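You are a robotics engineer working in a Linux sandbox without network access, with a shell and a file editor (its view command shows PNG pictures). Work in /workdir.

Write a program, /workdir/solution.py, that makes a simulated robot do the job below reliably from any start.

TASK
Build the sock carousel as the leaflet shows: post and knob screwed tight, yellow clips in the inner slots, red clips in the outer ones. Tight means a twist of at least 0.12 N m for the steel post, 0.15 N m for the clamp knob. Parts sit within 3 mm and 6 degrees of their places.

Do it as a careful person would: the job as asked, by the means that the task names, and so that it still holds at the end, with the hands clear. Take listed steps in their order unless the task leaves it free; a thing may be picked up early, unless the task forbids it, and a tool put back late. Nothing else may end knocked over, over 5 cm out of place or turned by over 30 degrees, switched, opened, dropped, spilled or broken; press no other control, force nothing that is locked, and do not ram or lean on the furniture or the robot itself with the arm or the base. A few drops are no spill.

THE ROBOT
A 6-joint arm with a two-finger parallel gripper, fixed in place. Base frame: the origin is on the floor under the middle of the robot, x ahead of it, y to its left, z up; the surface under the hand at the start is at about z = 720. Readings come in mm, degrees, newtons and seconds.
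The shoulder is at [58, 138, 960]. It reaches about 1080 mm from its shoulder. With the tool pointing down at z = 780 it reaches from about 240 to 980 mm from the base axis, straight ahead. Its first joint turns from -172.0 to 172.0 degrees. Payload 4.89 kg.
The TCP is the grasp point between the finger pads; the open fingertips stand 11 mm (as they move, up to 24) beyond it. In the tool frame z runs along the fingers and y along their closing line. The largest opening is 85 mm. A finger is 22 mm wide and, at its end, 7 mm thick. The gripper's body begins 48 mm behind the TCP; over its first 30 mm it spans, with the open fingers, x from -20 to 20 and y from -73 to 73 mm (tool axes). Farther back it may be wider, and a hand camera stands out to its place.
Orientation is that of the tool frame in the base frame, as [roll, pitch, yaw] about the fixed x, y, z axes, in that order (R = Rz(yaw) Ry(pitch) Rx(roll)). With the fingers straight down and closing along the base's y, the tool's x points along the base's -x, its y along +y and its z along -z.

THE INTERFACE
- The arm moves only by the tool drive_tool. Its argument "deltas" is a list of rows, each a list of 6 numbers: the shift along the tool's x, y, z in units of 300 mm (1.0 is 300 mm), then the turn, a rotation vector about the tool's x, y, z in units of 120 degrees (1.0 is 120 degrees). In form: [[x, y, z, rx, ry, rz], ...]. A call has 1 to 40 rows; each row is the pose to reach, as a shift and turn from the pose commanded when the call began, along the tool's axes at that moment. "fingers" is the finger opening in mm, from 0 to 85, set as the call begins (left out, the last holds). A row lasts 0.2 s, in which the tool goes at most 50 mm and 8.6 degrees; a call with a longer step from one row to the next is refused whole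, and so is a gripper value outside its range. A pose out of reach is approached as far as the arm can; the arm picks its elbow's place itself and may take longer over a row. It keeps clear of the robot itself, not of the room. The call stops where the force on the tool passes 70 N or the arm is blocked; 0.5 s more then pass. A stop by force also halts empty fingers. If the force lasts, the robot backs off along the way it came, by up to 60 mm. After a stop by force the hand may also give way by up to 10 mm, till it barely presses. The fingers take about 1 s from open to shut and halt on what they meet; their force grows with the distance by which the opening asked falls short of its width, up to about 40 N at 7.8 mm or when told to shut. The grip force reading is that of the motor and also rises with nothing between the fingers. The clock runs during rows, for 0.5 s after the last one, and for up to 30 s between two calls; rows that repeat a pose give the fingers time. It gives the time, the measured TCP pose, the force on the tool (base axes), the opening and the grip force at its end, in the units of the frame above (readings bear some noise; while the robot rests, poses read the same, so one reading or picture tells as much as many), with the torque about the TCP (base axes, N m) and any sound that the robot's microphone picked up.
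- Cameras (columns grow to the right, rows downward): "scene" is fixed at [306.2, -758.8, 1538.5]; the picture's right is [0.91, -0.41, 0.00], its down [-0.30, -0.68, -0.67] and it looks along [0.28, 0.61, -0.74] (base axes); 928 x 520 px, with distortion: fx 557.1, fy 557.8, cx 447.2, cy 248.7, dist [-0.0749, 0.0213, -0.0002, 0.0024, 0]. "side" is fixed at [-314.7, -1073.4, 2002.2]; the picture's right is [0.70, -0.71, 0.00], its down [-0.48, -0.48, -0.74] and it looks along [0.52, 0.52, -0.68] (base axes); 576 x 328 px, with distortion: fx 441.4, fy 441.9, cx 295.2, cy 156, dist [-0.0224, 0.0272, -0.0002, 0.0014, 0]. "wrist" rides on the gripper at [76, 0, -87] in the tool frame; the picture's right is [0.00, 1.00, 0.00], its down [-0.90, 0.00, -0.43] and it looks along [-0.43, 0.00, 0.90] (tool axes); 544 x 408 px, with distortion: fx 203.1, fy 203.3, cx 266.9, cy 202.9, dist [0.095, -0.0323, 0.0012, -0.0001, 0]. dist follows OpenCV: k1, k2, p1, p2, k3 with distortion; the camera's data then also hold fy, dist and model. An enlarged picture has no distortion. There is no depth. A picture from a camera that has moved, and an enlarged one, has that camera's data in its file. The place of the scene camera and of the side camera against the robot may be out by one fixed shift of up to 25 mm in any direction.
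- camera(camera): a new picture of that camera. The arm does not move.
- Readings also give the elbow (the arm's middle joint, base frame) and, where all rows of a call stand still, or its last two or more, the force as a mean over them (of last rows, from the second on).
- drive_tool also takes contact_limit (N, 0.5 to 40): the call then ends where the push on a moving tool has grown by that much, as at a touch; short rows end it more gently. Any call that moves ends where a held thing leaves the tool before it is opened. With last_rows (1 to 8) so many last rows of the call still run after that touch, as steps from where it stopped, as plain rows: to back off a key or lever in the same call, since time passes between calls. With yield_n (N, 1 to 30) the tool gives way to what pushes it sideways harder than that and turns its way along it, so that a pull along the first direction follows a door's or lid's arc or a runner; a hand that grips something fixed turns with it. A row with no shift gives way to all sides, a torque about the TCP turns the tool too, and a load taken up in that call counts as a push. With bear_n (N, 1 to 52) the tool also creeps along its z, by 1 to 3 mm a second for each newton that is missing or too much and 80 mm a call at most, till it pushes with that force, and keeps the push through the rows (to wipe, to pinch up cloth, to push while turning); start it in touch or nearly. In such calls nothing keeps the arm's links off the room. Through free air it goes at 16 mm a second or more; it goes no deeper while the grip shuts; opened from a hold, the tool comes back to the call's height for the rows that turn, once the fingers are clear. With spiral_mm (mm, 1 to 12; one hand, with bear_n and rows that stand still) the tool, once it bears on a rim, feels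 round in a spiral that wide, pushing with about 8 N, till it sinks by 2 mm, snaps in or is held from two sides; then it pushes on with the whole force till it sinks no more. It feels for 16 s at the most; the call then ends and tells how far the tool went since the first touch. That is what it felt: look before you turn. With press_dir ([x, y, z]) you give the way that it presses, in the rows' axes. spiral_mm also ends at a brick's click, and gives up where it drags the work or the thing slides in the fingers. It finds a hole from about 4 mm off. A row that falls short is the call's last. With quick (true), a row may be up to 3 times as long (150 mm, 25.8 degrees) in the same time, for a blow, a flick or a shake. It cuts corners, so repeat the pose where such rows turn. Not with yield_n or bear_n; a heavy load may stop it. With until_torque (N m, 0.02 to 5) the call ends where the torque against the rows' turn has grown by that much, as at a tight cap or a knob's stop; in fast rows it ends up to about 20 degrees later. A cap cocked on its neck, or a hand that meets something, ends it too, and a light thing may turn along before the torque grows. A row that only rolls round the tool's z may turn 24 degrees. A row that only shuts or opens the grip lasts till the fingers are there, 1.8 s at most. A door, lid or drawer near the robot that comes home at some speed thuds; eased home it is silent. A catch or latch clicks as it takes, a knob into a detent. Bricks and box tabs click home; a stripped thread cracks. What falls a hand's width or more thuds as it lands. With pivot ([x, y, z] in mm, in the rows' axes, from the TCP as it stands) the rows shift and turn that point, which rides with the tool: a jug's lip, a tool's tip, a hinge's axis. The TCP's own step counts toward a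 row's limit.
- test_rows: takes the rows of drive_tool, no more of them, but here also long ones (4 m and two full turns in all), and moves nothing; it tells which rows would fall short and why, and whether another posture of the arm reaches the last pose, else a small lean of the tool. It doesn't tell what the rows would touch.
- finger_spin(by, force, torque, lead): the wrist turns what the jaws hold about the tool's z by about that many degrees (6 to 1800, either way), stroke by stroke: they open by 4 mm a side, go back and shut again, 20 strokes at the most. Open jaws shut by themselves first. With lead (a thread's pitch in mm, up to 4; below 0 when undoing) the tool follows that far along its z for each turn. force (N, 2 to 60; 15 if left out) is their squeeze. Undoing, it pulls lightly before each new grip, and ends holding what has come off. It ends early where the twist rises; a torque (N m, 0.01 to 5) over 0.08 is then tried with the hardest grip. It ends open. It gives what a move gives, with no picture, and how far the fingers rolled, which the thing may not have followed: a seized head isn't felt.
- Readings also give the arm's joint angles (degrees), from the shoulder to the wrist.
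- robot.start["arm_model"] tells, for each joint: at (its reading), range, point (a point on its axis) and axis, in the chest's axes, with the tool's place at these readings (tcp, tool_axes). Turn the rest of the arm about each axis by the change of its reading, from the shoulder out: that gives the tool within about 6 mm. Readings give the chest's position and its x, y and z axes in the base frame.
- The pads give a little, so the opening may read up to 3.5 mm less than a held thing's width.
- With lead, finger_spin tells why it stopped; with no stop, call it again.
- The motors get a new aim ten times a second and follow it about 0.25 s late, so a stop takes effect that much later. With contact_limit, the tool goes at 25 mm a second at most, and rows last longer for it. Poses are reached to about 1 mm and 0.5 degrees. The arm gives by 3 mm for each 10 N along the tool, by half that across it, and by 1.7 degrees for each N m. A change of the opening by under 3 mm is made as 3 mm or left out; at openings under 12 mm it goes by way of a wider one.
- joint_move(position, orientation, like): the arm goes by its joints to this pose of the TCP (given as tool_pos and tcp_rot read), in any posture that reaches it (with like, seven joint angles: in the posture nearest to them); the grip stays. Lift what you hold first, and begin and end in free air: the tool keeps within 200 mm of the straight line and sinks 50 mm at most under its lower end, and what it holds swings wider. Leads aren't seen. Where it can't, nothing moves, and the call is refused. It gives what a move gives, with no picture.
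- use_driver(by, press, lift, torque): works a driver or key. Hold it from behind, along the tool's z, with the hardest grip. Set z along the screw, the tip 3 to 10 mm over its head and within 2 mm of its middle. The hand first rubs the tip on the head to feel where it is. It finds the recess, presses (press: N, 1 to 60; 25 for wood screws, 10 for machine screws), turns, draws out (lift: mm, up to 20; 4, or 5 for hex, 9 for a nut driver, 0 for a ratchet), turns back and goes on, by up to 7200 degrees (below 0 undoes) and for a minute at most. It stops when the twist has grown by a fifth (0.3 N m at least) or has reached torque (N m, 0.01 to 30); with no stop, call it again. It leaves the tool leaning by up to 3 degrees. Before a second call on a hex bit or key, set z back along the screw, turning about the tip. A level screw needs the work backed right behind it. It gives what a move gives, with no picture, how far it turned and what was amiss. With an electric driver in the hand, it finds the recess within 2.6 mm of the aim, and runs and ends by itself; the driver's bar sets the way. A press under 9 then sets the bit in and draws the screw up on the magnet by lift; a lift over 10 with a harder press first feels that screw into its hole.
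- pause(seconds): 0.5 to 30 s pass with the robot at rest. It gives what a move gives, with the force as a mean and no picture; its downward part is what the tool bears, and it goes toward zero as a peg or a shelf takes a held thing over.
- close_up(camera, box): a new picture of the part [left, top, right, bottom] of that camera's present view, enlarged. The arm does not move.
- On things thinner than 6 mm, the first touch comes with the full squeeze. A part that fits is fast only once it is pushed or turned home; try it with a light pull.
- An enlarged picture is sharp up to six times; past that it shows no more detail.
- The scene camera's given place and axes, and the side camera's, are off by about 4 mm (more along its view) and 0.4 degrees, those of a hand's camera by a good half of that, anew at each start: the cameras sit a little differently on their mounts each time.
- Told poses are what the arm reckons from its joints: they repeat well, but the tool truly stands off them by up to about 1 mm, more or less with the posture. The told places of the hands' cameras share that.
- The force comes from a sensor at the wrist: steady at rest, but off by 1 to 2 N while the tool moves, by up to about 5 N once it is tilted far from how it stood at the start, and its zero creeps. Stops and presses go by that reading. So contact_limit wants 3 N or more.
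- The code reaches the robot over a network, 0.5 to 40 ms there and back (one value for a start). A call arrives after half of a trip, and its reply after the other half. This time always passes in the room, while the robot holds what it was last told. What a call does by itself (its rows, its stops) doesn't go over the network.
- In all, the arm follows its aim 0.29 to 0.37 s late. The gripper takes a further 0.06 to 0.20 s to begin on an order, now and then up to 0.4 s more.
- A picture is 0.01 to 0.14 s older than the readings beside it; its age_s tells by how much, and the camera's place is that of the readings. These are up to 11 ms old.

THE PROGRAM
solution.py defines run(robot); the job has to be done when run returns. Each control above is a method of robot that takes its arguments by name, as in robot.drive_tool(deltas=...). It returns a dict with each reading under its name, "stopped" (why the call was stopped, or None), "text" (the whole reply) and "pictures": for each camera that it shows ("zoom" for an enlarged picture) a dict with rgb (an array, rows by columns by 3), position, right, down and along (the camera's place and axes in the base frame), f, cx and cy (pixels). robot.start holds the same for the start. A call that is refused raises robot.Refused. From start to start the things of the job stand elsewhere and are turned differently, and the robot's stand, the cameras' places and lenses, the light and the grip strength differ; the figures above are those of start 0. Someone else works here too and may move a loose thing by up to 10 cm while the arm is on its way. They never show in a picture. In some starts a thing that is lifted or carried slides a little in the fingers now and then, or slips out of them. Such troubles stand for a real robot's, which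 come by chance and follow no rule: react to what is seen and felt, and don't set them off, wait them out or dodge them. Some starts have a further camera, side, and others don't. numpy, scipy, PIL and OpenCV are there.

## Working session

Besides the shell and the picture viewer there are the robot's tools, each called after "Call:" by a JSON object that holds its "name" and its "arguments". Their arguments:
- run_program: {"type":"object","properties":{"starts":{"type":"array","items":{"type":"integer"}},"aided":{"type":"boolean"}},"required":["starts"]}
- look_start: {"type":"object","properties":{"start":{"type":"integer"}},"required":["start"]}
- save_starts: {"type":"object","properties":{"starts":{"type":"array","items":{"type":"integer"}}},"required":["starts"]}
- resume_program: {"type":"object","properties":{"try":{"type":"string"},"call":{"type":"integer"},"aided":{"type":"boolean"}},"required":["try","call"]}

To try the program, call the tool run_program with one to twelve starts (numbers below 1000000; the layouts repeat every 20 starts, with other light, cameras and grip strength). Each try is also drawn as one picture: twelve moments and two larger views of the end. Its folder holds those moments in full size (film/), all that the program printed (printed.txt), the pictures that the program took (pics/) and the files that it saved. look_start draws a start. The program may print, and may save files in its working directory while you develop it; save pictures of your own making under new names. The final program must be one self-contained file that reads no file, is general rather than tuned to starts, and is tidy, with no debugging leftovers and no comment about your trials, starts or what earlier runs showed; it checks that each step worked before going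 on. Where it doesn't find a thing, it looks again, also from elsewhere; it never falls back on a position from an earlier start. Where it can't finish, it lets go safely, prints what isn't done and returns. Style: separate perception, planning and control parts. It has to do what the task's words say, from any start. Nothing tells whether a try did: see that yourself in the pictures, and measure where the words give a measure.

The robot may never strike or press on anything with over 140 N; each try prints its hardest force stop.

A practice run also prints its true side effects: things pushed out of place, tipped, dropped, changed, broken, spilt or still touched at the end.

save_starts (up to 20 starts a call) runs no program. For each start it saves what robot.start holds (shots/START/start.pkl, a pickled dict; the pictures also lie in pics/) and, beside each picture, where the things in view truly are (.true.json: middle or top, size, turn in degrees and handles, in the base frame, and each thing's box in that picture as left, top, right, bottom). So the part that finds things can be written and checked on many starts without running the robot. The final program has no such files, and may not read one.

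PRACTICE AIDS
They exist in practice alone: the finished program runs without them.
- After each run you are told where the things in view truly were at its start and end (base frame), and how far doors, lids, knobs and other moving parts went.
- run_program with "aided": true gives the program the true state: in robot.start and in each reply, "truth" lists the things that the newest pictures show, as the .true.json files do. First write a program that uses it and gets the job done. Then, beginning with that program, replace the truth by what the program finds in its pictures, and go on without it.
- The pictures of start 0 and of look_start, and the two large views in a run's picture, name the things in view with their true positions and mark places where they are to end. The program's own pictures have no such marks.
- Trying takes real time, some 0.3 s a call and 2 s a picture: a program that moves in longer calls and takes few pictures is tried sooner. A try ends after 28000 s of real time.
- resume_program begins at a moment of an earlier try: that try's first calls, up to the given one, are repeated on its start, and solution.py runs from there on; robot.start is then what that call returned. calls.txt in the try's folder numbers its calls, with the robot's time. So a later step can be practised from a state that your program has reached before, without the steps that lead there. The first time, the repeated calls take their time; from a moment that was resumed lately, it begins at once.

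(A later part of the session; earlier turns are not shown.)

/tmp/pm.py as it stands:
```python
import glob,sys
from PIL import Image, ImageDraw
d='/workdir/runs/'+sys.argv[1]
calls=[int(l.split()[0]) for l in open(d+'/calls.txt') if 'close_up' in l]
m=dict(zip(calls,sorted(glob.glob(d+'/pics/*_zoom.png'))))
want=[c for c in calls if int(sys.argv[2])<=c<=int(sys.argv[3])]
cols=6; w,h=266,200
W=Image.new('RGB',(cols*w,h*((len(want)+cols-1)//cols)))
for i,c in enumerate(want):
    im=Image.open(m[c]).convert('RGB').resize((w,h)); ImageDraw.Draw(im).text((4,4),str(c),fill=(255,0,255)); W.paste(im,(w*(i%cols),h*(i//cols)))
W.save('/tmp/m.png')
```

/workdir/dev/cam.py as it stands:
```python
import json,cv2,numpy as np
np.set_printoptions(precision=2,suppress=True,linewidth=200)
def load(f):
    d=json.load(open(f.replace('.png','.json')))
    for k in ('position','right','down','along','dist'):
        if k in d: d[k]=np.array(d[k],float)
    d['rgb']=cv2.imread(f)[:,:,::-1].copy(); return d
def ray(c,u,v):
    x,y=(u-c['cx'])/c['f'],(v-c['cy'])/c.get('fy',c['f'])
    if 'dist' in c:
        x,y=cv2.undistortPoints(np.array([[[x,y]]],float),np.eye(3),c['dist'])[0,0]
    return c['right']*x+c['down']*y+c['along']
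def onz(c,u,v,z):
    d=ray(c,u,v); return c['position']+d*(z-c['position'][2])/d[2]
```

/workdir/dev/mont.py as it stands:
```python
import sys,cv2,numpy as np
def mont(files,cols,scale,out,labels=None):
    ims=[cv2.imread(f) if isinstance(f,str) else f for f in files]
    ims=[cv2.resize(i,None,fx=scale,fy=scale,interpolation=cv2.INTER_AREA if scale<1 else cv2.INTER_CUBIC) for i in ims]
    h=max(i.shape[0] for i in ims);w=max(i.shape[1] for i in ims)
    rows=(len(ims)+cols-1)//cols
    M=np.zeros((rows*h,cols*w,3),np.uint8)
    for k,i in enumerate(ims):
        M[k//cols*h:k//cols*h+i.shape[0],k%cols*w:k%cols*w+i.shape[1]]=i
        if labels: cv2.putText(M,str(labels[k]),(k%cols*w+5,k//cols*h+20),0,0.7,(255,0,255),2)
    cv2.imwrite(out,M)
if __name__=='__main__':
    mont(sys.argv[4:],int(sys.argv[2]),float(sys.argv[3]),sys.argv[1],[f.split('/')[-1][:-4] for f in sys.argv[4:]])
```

```bash
cd /workdir && python3 /tmp/pm.py 048_start215 283 343 && ./build.sh dev "" "fit the knob" && sed -n '/^def grips_of/,/^class Stance/p' src/d_planning.py
```

```text
2393 solution.py
def grips_of(shape):
    """All the ways to hold a shape, and what speaks against each."""
    around, every_way, slanted = np.arange(0, 360, 15), np.arange(-180, 180, 15) + 0.0, np.arange(-40, 41, 8) + 0.0
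    grips = {
        FOOT: lambda: pinches(FOOT, 8, (-3, 3, 24, 36), [(0, 30)], slanted, (4.5, 1), around),
        POST: lambda: pinches(POST, 8, (-3, 3, 122, 183), [(0, 150)], every_way, (12,), around)
        + pinches(POST, 8, (-3, 3, 122, 183), [(0, 180)], (0, -10, 10), (24, 14, 5.5), around, dislike=1)
        + pinches(POST, 22, (-3, 3, 0, 120), [(0, 100)], every_way, (8, 3), around),
        HUB: lambda: pinches(HUB, 58, (-3, 3, 1, 31), [(0, 18)], every_way, (9, 4), around),
        COVER: lambda: cover_grips(around),
        KNOB: lambda: pinches(KNOB, 33, (-5, 5, 4, 17), [(0, 11)], every_way, (8, 5, 2), range(0, 360, 36))
        + pinches(KNOB, 34.5, (-5, 5, 4, 17), [(0, 11)], every_way, (5, 2), range(18, 360, 36), dislike=2),
        ARM: arm_grips,
    }.get(shape, lambda: clip_grips(shape))()
    return grips, np.array([grip.dislike for grip in grips])


class Obstacles:
    """The table and the things on it, as far as they are in the way."""
    HAND_CORES = np.array([(0, 0, -110, 36), (0, 45, -72, 18), (0, -45, -72, 18), (50, 0, -102, 19),
                           (84, 0, -102, 19), (0, 0, -175, 45), (0, 0, -225, 45)], float)

    def __init__(self, things, level, reach):
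        self.level, self.reach = level, reach
        points = np.vstack([thing.cloud for thing in things] + [[0, 0, -1000.0]])
        self.points = points[np.argsort(points[:, 2])]
        self.tree, self.heights = cKDTree(self.points), self.points[:, 2].copy()

    def over(self, height):
        return self.points[np.searchsorted(self.heights, height):]

    def clearance(self, tool, gap, load=None):
        """The room round the hand, the arm and a load (points in the tool's frame)."""
        boxes = np.vstack([finger_boxes(gap), BODY_BOXES + [[-4.0], [4.0]]])
        lowest = tool.p[2] + (boxes * tool.R[2]).min(1).sum(1).min()
        room = min(lowest - self.level, 1.5 * ROOM)
        if room < -2:
            return room
        near = self.over(lowest - room)
        near = tool.inv()(near[abs(near[:, 1] - tool.p[1]) < 200])
        near = near[((near > boxes[:, 0].min(0) - room - 2) & (near < boxes[:, 1].max(0) + room + 2)).all(1)]
        room = min(room, box_distance(near, boxes))
        for a, b, radius in self.reach.links(tool):
            near = self.over(min(a[2], b[2]) - radius - 8 - room)[::4]
            room = min(room, segment_distance(near, a, b).min(initial=a[2] - self.level) - radius - 8)
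        if load is not None:
            points = tool(load)
            room = min(room, self.tree.query(points, distance_upper_bound=2 * ROOM)[0].min() - SAG,
                       points[:, 2].min() - self.level - SAG)
        return room

    def crowd(self, tool):
        """A quick test of whether something lies well inside the hand, there or on its way up."""
        centres = tool(self.HAND_CORES[:, :3]) + np.outer((0, 60, 120), Z)[:, None]
        return (self.tree.query(centres, distance_upper_bound=45)[0] < self.HAND_CORES[:, 3]).any()

    def overhang(self, points):
        """Whether anything is in the way of points that rise."""
        high = self.over(points[:, 2].max() + 25)
        return len(high) > 0 and cKDTree(high[:, :2]).query(points[::3, :2])[0].min() < 9

    def above(self, tool, height):
        """The pose raised to a height, and drawn in as far as the arm needs."""
        raised = tool.shifted(max(height - tool.p[2], 0) * Z)
        inward = -heading(bearing(tool.p - self.reach.base))
        for _ in range(30 if raised.p[2] > tool.p[2] else 0):
            if self.reach.reaches(raised, 15):
                break
            raised = raised.shifted(10 * inward)
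        return raised

    def ascents(self, tool):
        """Ways to get high up from a tight place: a step up, one to the side, and the rest, leaning out if need be."""
        across = heading(bearing(tool.p - self.reach.base) - 90)
        sideways = [0 * X] + [far * heading(turn) for far in (45, 100, 170) for turn in range(0, 360, 45)]
        for aside, up, lean in itertools.product(sideways, (0, 35, 75), (0, 15, 30)):
            raised = tool.shifted(up * Z)
            beside = raised.shifted(aside)
            yield [tool, raised, beside, self.above(beside.turned(lean * across), self.level + 380)]

    def way(self, start, goal, gap, load=None):
        """The legs of the lowest clear way from one pose to another, or of a high one; None if there is none."""
        ends = [(end.p, self.clearance(end, gap, load) - 1.5) for end in (start, goal)]

        def legs(corners):
            return [self.reach.sweep(a, b) for a, b in zip(corners, corners[1:]) if max(a.apart(b)) > 0.01]

        def is_clear(tool, wanted):
            needed = min([wanted] + [room + 0.2 * max(np.linalg.norm(tool.p - p) - 70, 0) for p, room in ends])
            return self.reach.reaches(tool) and self.clearance(tool, gap, load) >= needed

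        def first_clear(ways, wanted):
            return next((corners for corners in ways
                         if all(is_clear(tool, wanted) for leg in legs(corners) for tool in leg[::-2])), None)

        heights = np.arange(min(start.p[2], goal.p[2], self.level + 479), self.level + 480, 35)
        for wanted in (ROOM, 10, 4):
            plain = ([start, self.above(start, height), self.above(goal, height), goal] for height in heights)
            if corners := first_clear(plain, wanted):
                return legs(corners)
        for wanted in (10, 4):
            up, down = (first_clear(self.ascents(end), wanted) for end in (start, goal))
            if up and down and first_clear([[up[-1], down[-1]]], wanted):
                return legs(up + down[::-1])
        return None


def awkwardness(reach, p, R, rise):
    """The cost of many tool poses, from which the tool must also rise and draw back."""
    lean = np.degrees(np.arccos(np.clip(-R[:, 2, 2], -1, 1)))
    glance = np.degrees(np.arccos(np.clip(-R[:, 2] @ HAND_CAMERA.R[:, 2], -1, 1)))
    cost = (lean / 22) ** 2 + (R[:, 2, 1] / 0.25) ** 2 + (np.maximum(glance - 50, 0) / 15) ** 2
    strain = np.max([reach.strain(p + shift, R) for shift in (0, max(rise + 40, LIFT) * Z, -HOVER * R[..., 2])], axis=0)
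    return np.where(lean < 95, cost + strain, np.inf)


class Stance:
```

Call:
{"name": "run_program", "arguments": {"starts": [215]}}

```text
start 215: the program ran to its end; ended at 520 s after 272 calls; force stops 0; side effects: none; picture: runs/049_start215/film.png
truly, at the start (base frame, mm): carousel foot middle [849.0, -219.0, 738.0], turned 90.0 degrees; pocketed hub middle [784.0, 21.0, 736.0], turned 56.0 degrees; white carousel arm middle [477.0, 100.0, 726.0], turned -75.0 degrees; white carousel arm middle [806.0, 207.0, 743.0], turned -169.0 degrees; white carousel arm middle [615.0, -4.0, 726.0], turned 82.0 degrees; white carousel arm middle [789.0, -90.0, 726.0], turned -161.0 degrees; white carousel arm middle [535.0, 275.0, 730.0], turned 105.0 degrees; round hub cover middle [694.0, -248.0, 725.0], turned -162.0 degrees; yellow sock clip middle [545.0, -347.0, 764.0], turned -86.0 degrees; yellow sock clip middle [595.0, -343.0, 764.0], turned -86.0 degrees; yellow sock clip middle [644.0, -340.0, 764.0], turned -86.0 degrees; yellow sock clip middle [694.0, -336.0, 764.0], turned -86.0 degrees; yellow sock clip middle [744.0, -332.0, 764.0], turned -86.0 degrees; red sock clip middle [486.0, -439.0, 764.0], turned -87.0 degrees; red sock clip middle [536.0, -436.0, 764.0], turned -87.0 degrees; red sock clip middle [585.0, -433.0, 764.0], turned -87.0 degrees
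truly, at the end (base frame, mm): carousel foot middle [794.0, -193.0, 738.0], turned 88.0 degrees; pocketed hub middle [794.0, -194.0, 880.0], turned 29.0 degrees; white carousel arm middle [782.0, -281.0, 887.0], turned -97.0 degrees; white carousel arm middle [707.0, -210.0, 887.0], turned -169.0 degrees; white carousel arm middle [855.0, -129.0, 887.0], turned 47.0 degrees; white carousel arm middle [874.0, -231.0, 887.0], turned -25.0 degrees; white carousel arm middle [752.0, -116.0, 887.0], turned 119.0 degrees; round hub cover middle [795.0, -194.0, 911.0], turned -114.0 degrees; yellow sock clip middle [545.0, -347.0, 764.0], turned -86.0 degrees; yellow sock clip middle [595.0, -343.0, 764.0], turned -86.0 degrees; yellow sock clip middle [644.0, -340.0, 764.0], turned -86.0 degrees; yellow sock clip middle [694.0, -336.0, 764.0], turned -86.0 degrees; yellow sock clip middle [744.0, -332.0, 764.0], turned -86.0 degrees; red sock clip middle [486.0, -439.0, 764.0], turned -87.0 degrees; red sock clip middle [536.0, -436.0, 764.0], turned -87.0 degrees; red sock clip middle [585.0, -433.0, 764.0], turned -87.0 degrees
[51] Trying again, since the cover has left the fingers.
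[272] The carousel is built.
```

View /tmp/m.png

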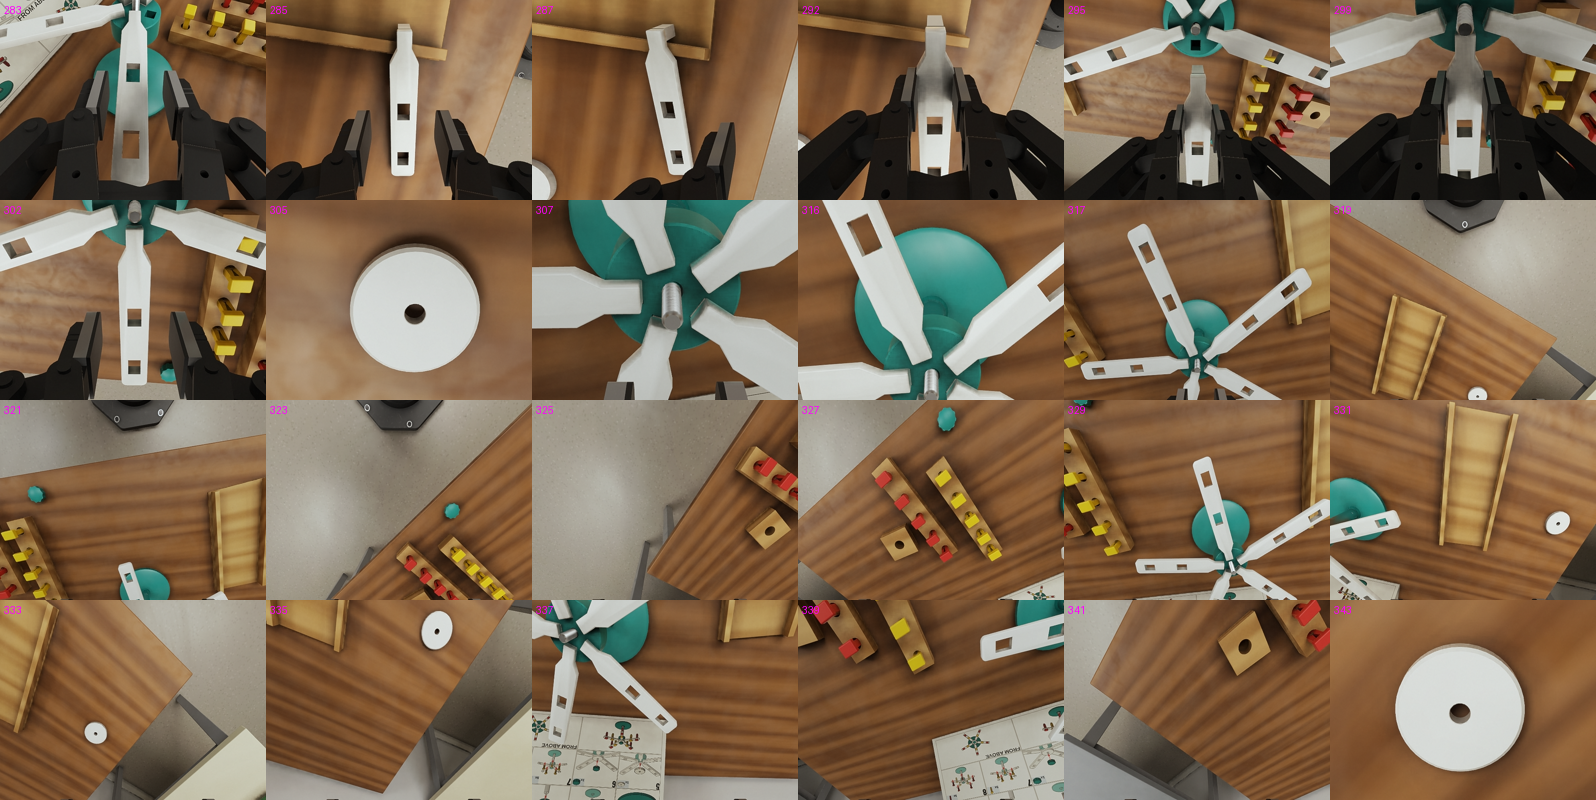

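```bash
cd /workdir && cp final_048.py solution.py; sed -n '/^def pinches/,/^def grips_of/p' src/d_planning.py | sed -n '1,200p' | grep -n -A14 -E "^def (pinches|cover_grips)"; cat dev/lib.py | head -40; grep -E "level|fitted hub|route cover|loose cover" runs/049_start215/log.txt | cut -c1-170
```

```text
1:def pinches(shape, width, face, spots, leans, depths, turns=(0,), frame=Pose(), sides=(1,), dislike=0.0):
2-    """Grips that close along the frame's y on a face (a rectangle in its x and z).
3-
4-    The fingers come from above, leaning about y, and reach a depth beyond each spot (x, z).
5-    """
6-    tip, face = finger_tip(width), rectangle(*face).astype(np.float32)
7-    pad = np.insert(rectangle(-11, 11, tip - 36, tip), 1, 0, axis=1)
8-    boxes = np.vstack([finger_boxes(width + 1.5), BODY_BOXES + [[-3.0], [3.0]]])
9-    found = []
10-    for (x, z), lean, depth, side in itertools.product(spots, leans, depths, sides):
11-        along = rotation(lean * Y) @ -Z
12-        tool = Pose(np.array([x, 0, z]) + along * (depth - tip), axes_from(along, side * Y))
13-        area = cv2.intersectConvexConvex(pad.dot(tool.R.T)[:, ::2].astype(np.float32) + tool.p[::2].astype(np.float32),
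14-                                         face)[0]
15-        if area > 25 and box_distance((frame @ tool).inv()(shape.cloud), boxes) > 0:
--
22:def cover_grips(turns):
23-    """Grips across the cover; for a long reach, slanted ones that take it with a corner of the pads."""
24-    face, grips = (-3, 3, 1, 9), []
25-    for x in (0, -6, 6):
26-        grips += pinches(COVER, 56, face, [(x, 5)], np.arange(-40, 41, 8), (3.2, 1.5, -0.5), turns, dislike=abs(x) / 8)
27-    for lean in range(26, 51, 8):
28-        cos, sin, _ = heading(lean)
29-        spot = 1 - 11 * cos, 1.6 + 11 * sin
30-        grips += pinches(COVER, 56, face, [spot], [lean], [0], turns, sides=(1, -1), dislike=3)
31-    return grips
32-
33-
34-def arm_grips():
35-    leans, grips = np.arange(-180, 180, 15) + 0.0, []
36-    for along, side in itertools.product((33, 48, 70, 94, 128), (1, -1)):
import glob,sys,json,time,pickle
sys.path.insert(0,'/workdir/dev')
exec(''.join(open(f).read() for f in sorted(glob.glob('/workdir/src/*.py'))))
from cam import load
from mont import mont
np.set_printoptions(precision=2,suppress=True,linewidth=200)
def viewf(f,lens,gap=85):
    d=load(f); v=View(d,lens,Pose(),gap)
    # tool pose is not in the picture's data: put the hand far away unless known
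    v.tool=Pose(v.told.p+[0,0,500],pointing_down(0)); return v
def draw(view,edges_list,scale=2,crop=True):
    im=cv2.resize(np.clip(view.smooth,0,255).astype(np.uint8)[:,:,::-1],None,fx=scale,fy=scale,interpolation=cv2.INTER_CUBIC)
    P=[]
    for e in edges_list:
        for p,m in zip(e.pixels,e.matched):
            cv2.circle(im,tuple(np.round(((p+.5)*scale-.5)*16).astype(int)),int(10*scale),(255,0,0) if m else (255,0,255),-1,shift=4)
        P+=list(e.pixels)
    if crop and len(P):
        P=np.array(P);lo=np.maximum(P.min(0)*scale-25,0).astype(int);hi=(P.max(0)*scale+25).astype(int); im=im[lo[1]:hi[1],lo[0]:hi[0]]
    return im
def picfile(run,call):
    d=glob.glob(f'/workdir/runs/{run}*')[0]
    calls=[int(l.split()[0]) for l in open(d+'/calls.txt') if 'close_up' in l]
    fs=sorted(glob.glob(d+'/pics/*zoom.png'),key=lambda f:int(f.split('/')[-1].split('_')[0]))
    return dict(zip(calls[::-1],fs[::-1]))[call]
def viewc(run,call,lens,gap=85):
    v=viewf(picfile(run,call),lens,gap); v.tool=v.told@HAND_CAMERA.inv(); return v
SHAPES={k:v for k,v in list(globals().items()) if isinstance(v,Shape)}
class OldGrip:
    def __new__(c,*a): return Grip(*a)
class Un(pickle.Unpickler):
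    def persistent_load(s,k): return None if k=='ROB' else OldGrip if k=='cls:Grip' else globals()[k[4:]] if k.startswith('cls:') else SHAPES[k]
def ck(run,call=None):
    fs=sorted(glob.glob(glob.glob(f'/workdir/runs/{run}*')[0]+'/ck*.pkl'))
    fs=[f for f in fs if call is None or int(f[-8:-4])<=call]
    return Un(open(fs[-1],'rb')).load()
def snap(run,call):
    """the job as it stood at a picture, and that picture"""
    d=glob.glob(f'/workdir/runs/{run}*')[0]; job=ck(run,call); f=open(d+'/snap.pkl','rb')
    while True:
[24 32s]    stock True {'post': 1, 'hub': 1, 'arm': 5, 'cover': 1, 'knob': 1, 'yellow clip': 5, 'red clip': 5} 13.4s level 720.0
[32 62s]    stock True {'post': 1, 'hub': 1, 'arm': 5, 'cover': 1, 'knob': 1, 'yellow clip': 5, 'red clip': 5} 12.5s level 718.3
[43 94s]    route cover [ 695.5 -247.4  718.1] yaw -1.7 tilt 0.0 cost 1.2 at [ 0.  0. 23.] lean 0/0 j6 -76/-0 open 70  0.5s
[45 98s]    loose cover sup 0.98 n233 shift [-0.5 -0.3  0.3] turn [ 0.2 -0.3 -0. ] tries 1
[75 142s]    stock True {'post': 1, 'hub': 1, 'arm': 5, 'knob': 1, 'yellow clip': 5, 'red clip': 5, 'cover': 1} 6.7s level 718.3
[132 268s]    fitted hub sup 0.99 n416 shift [0.3 0.2 0.4] turn [ 0.  -0.1 -0.1] tries 1
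[144 293s]    fitted hub sup 0.93 n189 shift [ 0.2  0.  -0.1] turn [-0.1  0.3 -0. ] tries 1
[146 295s]    fitted hub sup 0.95 n217 shift [ 0.  -0.   0.1] turn [ 0.1 -0.  -0.1] tries 1
[175 340s]    fitted hub sup 0.92 n148 shift [0.5 0.  0.4] turn [ 0.3  0.9 -0.1] tries 1
[193 371s]    fitted hub sup 0.92 n120 shift [-0.3  0.5  0.2] turn [-0.4  0.4  0.1] tries 1
[227 430s]    fitted hub sup 0.92 n46 shift [0.6 0.2 0.1] turn [0.6 0.9 0. ] tries 1
[249 474s]    fitted hub sup 0.91 n60 shift [-0.6 -0.8 -0.1] turn [ 0.4 -0.2 -0.3] tries 1
[256 483s]    route cover [760.9 166.7 718.7] yaw 1.4 tilt 0.0 cost 3.5 at [ 1.  3. 25.] lean 8/8 j6 -76/-0 open 70  1.8s
[258 488s]    loose cover sup 0.87 n189 shift [-9.5 -1.6  5.4] turn [-0.1  0.1 -0. ] tries 1
[258 488s]    route cover [751.4 165.2 724. ] yaw 1.4 tilt 0.2 cost 1.3 at [ 0.  0. 23.] lean 0/0 j6 76/0 open 70  1.7s
[260 495s]    loose cover sup 0.85 n233 shift [0.1 0.3 0. ] turn [ 0.1 -0.1  0. ] tries 1
```

```bash
cd /workdir && md5sum solution.py final_048.py && wc -l src/*.py && cat dev/lib.py && ls runs | tail -30
```

```text
0d0a21059764b9d459030f7425afcc64  solution.py
0d0a21059764b9d459030f7425afcc64  final_048.py
   173 src/a_geometry.py
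   168 src/b_parts.py
   464 src/c_perception.py
   571 src/d_planning.py
   184 src/e_control.py
   291 src/f_scout.py
   371 src/g_job.py
  2222 total
import glob,sys,json,time,pickle
sys.path.insert(0,'/workdir/dev')
exec(''.join(open(f).read() for f in sorted(glob.glob('/workdir/src/*.py'))))
from cam import load
from mont import mont
np.set_printoptions(precision=2,suppress=True,linewidth=200)
def viewf(f,lens,gap=85):
    d=load(f); v=View(d,lens,Pose(),gap)
    # tool pose is not in the picture's data: put the hand far away unless known
    v.tool=Pose(v.told.p+[0,0,500],pointing_down(0)); return v
def draw(view,edges_list,scale=2,crop=True):
    im=cv2.resize(np.clip(view.smooth,0,255).astype(np.uint8)[:,:,::-1],None,fx=scale,fy=scale,interpolation=cv2.INTER_CUBIC)
    P=[]
    for e in edges_list:
        for p,m in zip(e.pixels,e.matched):
            cv2.circle(im,tuple(np.round(((p+.5)*scale-.5)*16).astype(int)),int(10*scale),(255,0,0) if m else (255,0,255),-1,shift=4)
        P+=list(e.pixels)
    if crop and len(P):
        P=np.array(P);lo=np.maximum(P.min(0)*scale-25,0).astype(int);hi=(P.max(0)*scale+25).astype(int); im=im[lo[1]:hi[1],lo[0]:hi[0]]
    return im
def picfile(run,call):
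    d=glob.glob(f'/workdir/runs/{run}*')[0]
    calls=[int(l.split()[0]) for l in open(d+'/calls.txt') if 'close_up' in l]
    fs=sorted(glob.glob(d+'/pics/*zoom.png'),key=lambda f:int(f.split('/')[-1].split('_')[0]))
    return dict(zip(calls[::-1],fs[::-1]))[call]
def viewc(run,call,lens,gap=85):
    v=viewf(picfile(run,call),lens,gap); v.tool=v.told@HAND_CAMERA.inv(); return v
SHAPES={k:v for k,v in list(globals().items()) if isinstance(v,Shape)}
class OldGrip:
    def __new__(c,*a): return Grip(*a)
class Un(pickle.Unpickler):
    def persistent_load(s,k): return None if k=='ROB' else OldGrip if k=='cls:Grip' else globals()[k[4:]] if k.startswith('cls:') else SHAPES[k]
def ck(run,call=None):
    fs=sorted(glob.glob(glob.glob(f'/workdir/runs/{run}*')[0]+'/ck*.pkl'))
    fs=[f for f in fs if call is None or int(f[-8:-4])<=call]
    return Un(open(fs[-1],'rb')).load()
def snap(run,call):
    """the job as it stood at a picture, and that picture"""
    d=glob.glob(f'/workdir/runs/{run}*')[0]; job=ck(run,call); f=open(d+'/snap.pkl','rb')
    while True:
        n,p,R,gap,held,things=pickle.load(f)
        if n==call: break
    job.hand.tool,job.hand.gap=Pose(p,R),gap; job.world.things=[]
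    for k,a,b,fitted in things: t=Thing(SHAPES[k],Pose(a,b)); t.fitted=fitted; job.world.things.append(t)
    job.mover.held=held and Thing(SHAPES[held[0]],Pose()); job.mover.in_hand=held and Pose(*held[1:])
    v=viewf(picfile(run,call),job.hand.lens,gap); v.tool=job.hand.tool
    return job,v
def survey_views(run,lo,hi):
    """job at the first picture in lo..hi and all the pictures in that range"""
    d=glob.glob(f'/workdir/runs/{run}*')[0]
    calls=[int(l.split()[0]) for l in open(d+'/calls.txt') if 'close_up' in l]; calls=[c for c in calls if lo<=c<=hi]
    job=snap(run,calls[0])[0]; views=[]
    for c in calls:
        v=snap(run,c)[1]; v.lens=job.hand.lens; views.append(v)
    return job,views
041_start195
041_start196
041_start197
041_start198
041_start199
041_start200
041_start201
041_start202
041_start203
041_start204
041_start205
042_start194
043_start194
044_start194
045_start194
046_start194
047_start194
048_start206
048_start207
048_start208
048_start209
048_start210
048_start211
048_start212
048_start213
048_start214
048_start215
048_start216
048_start217
049_start215
```

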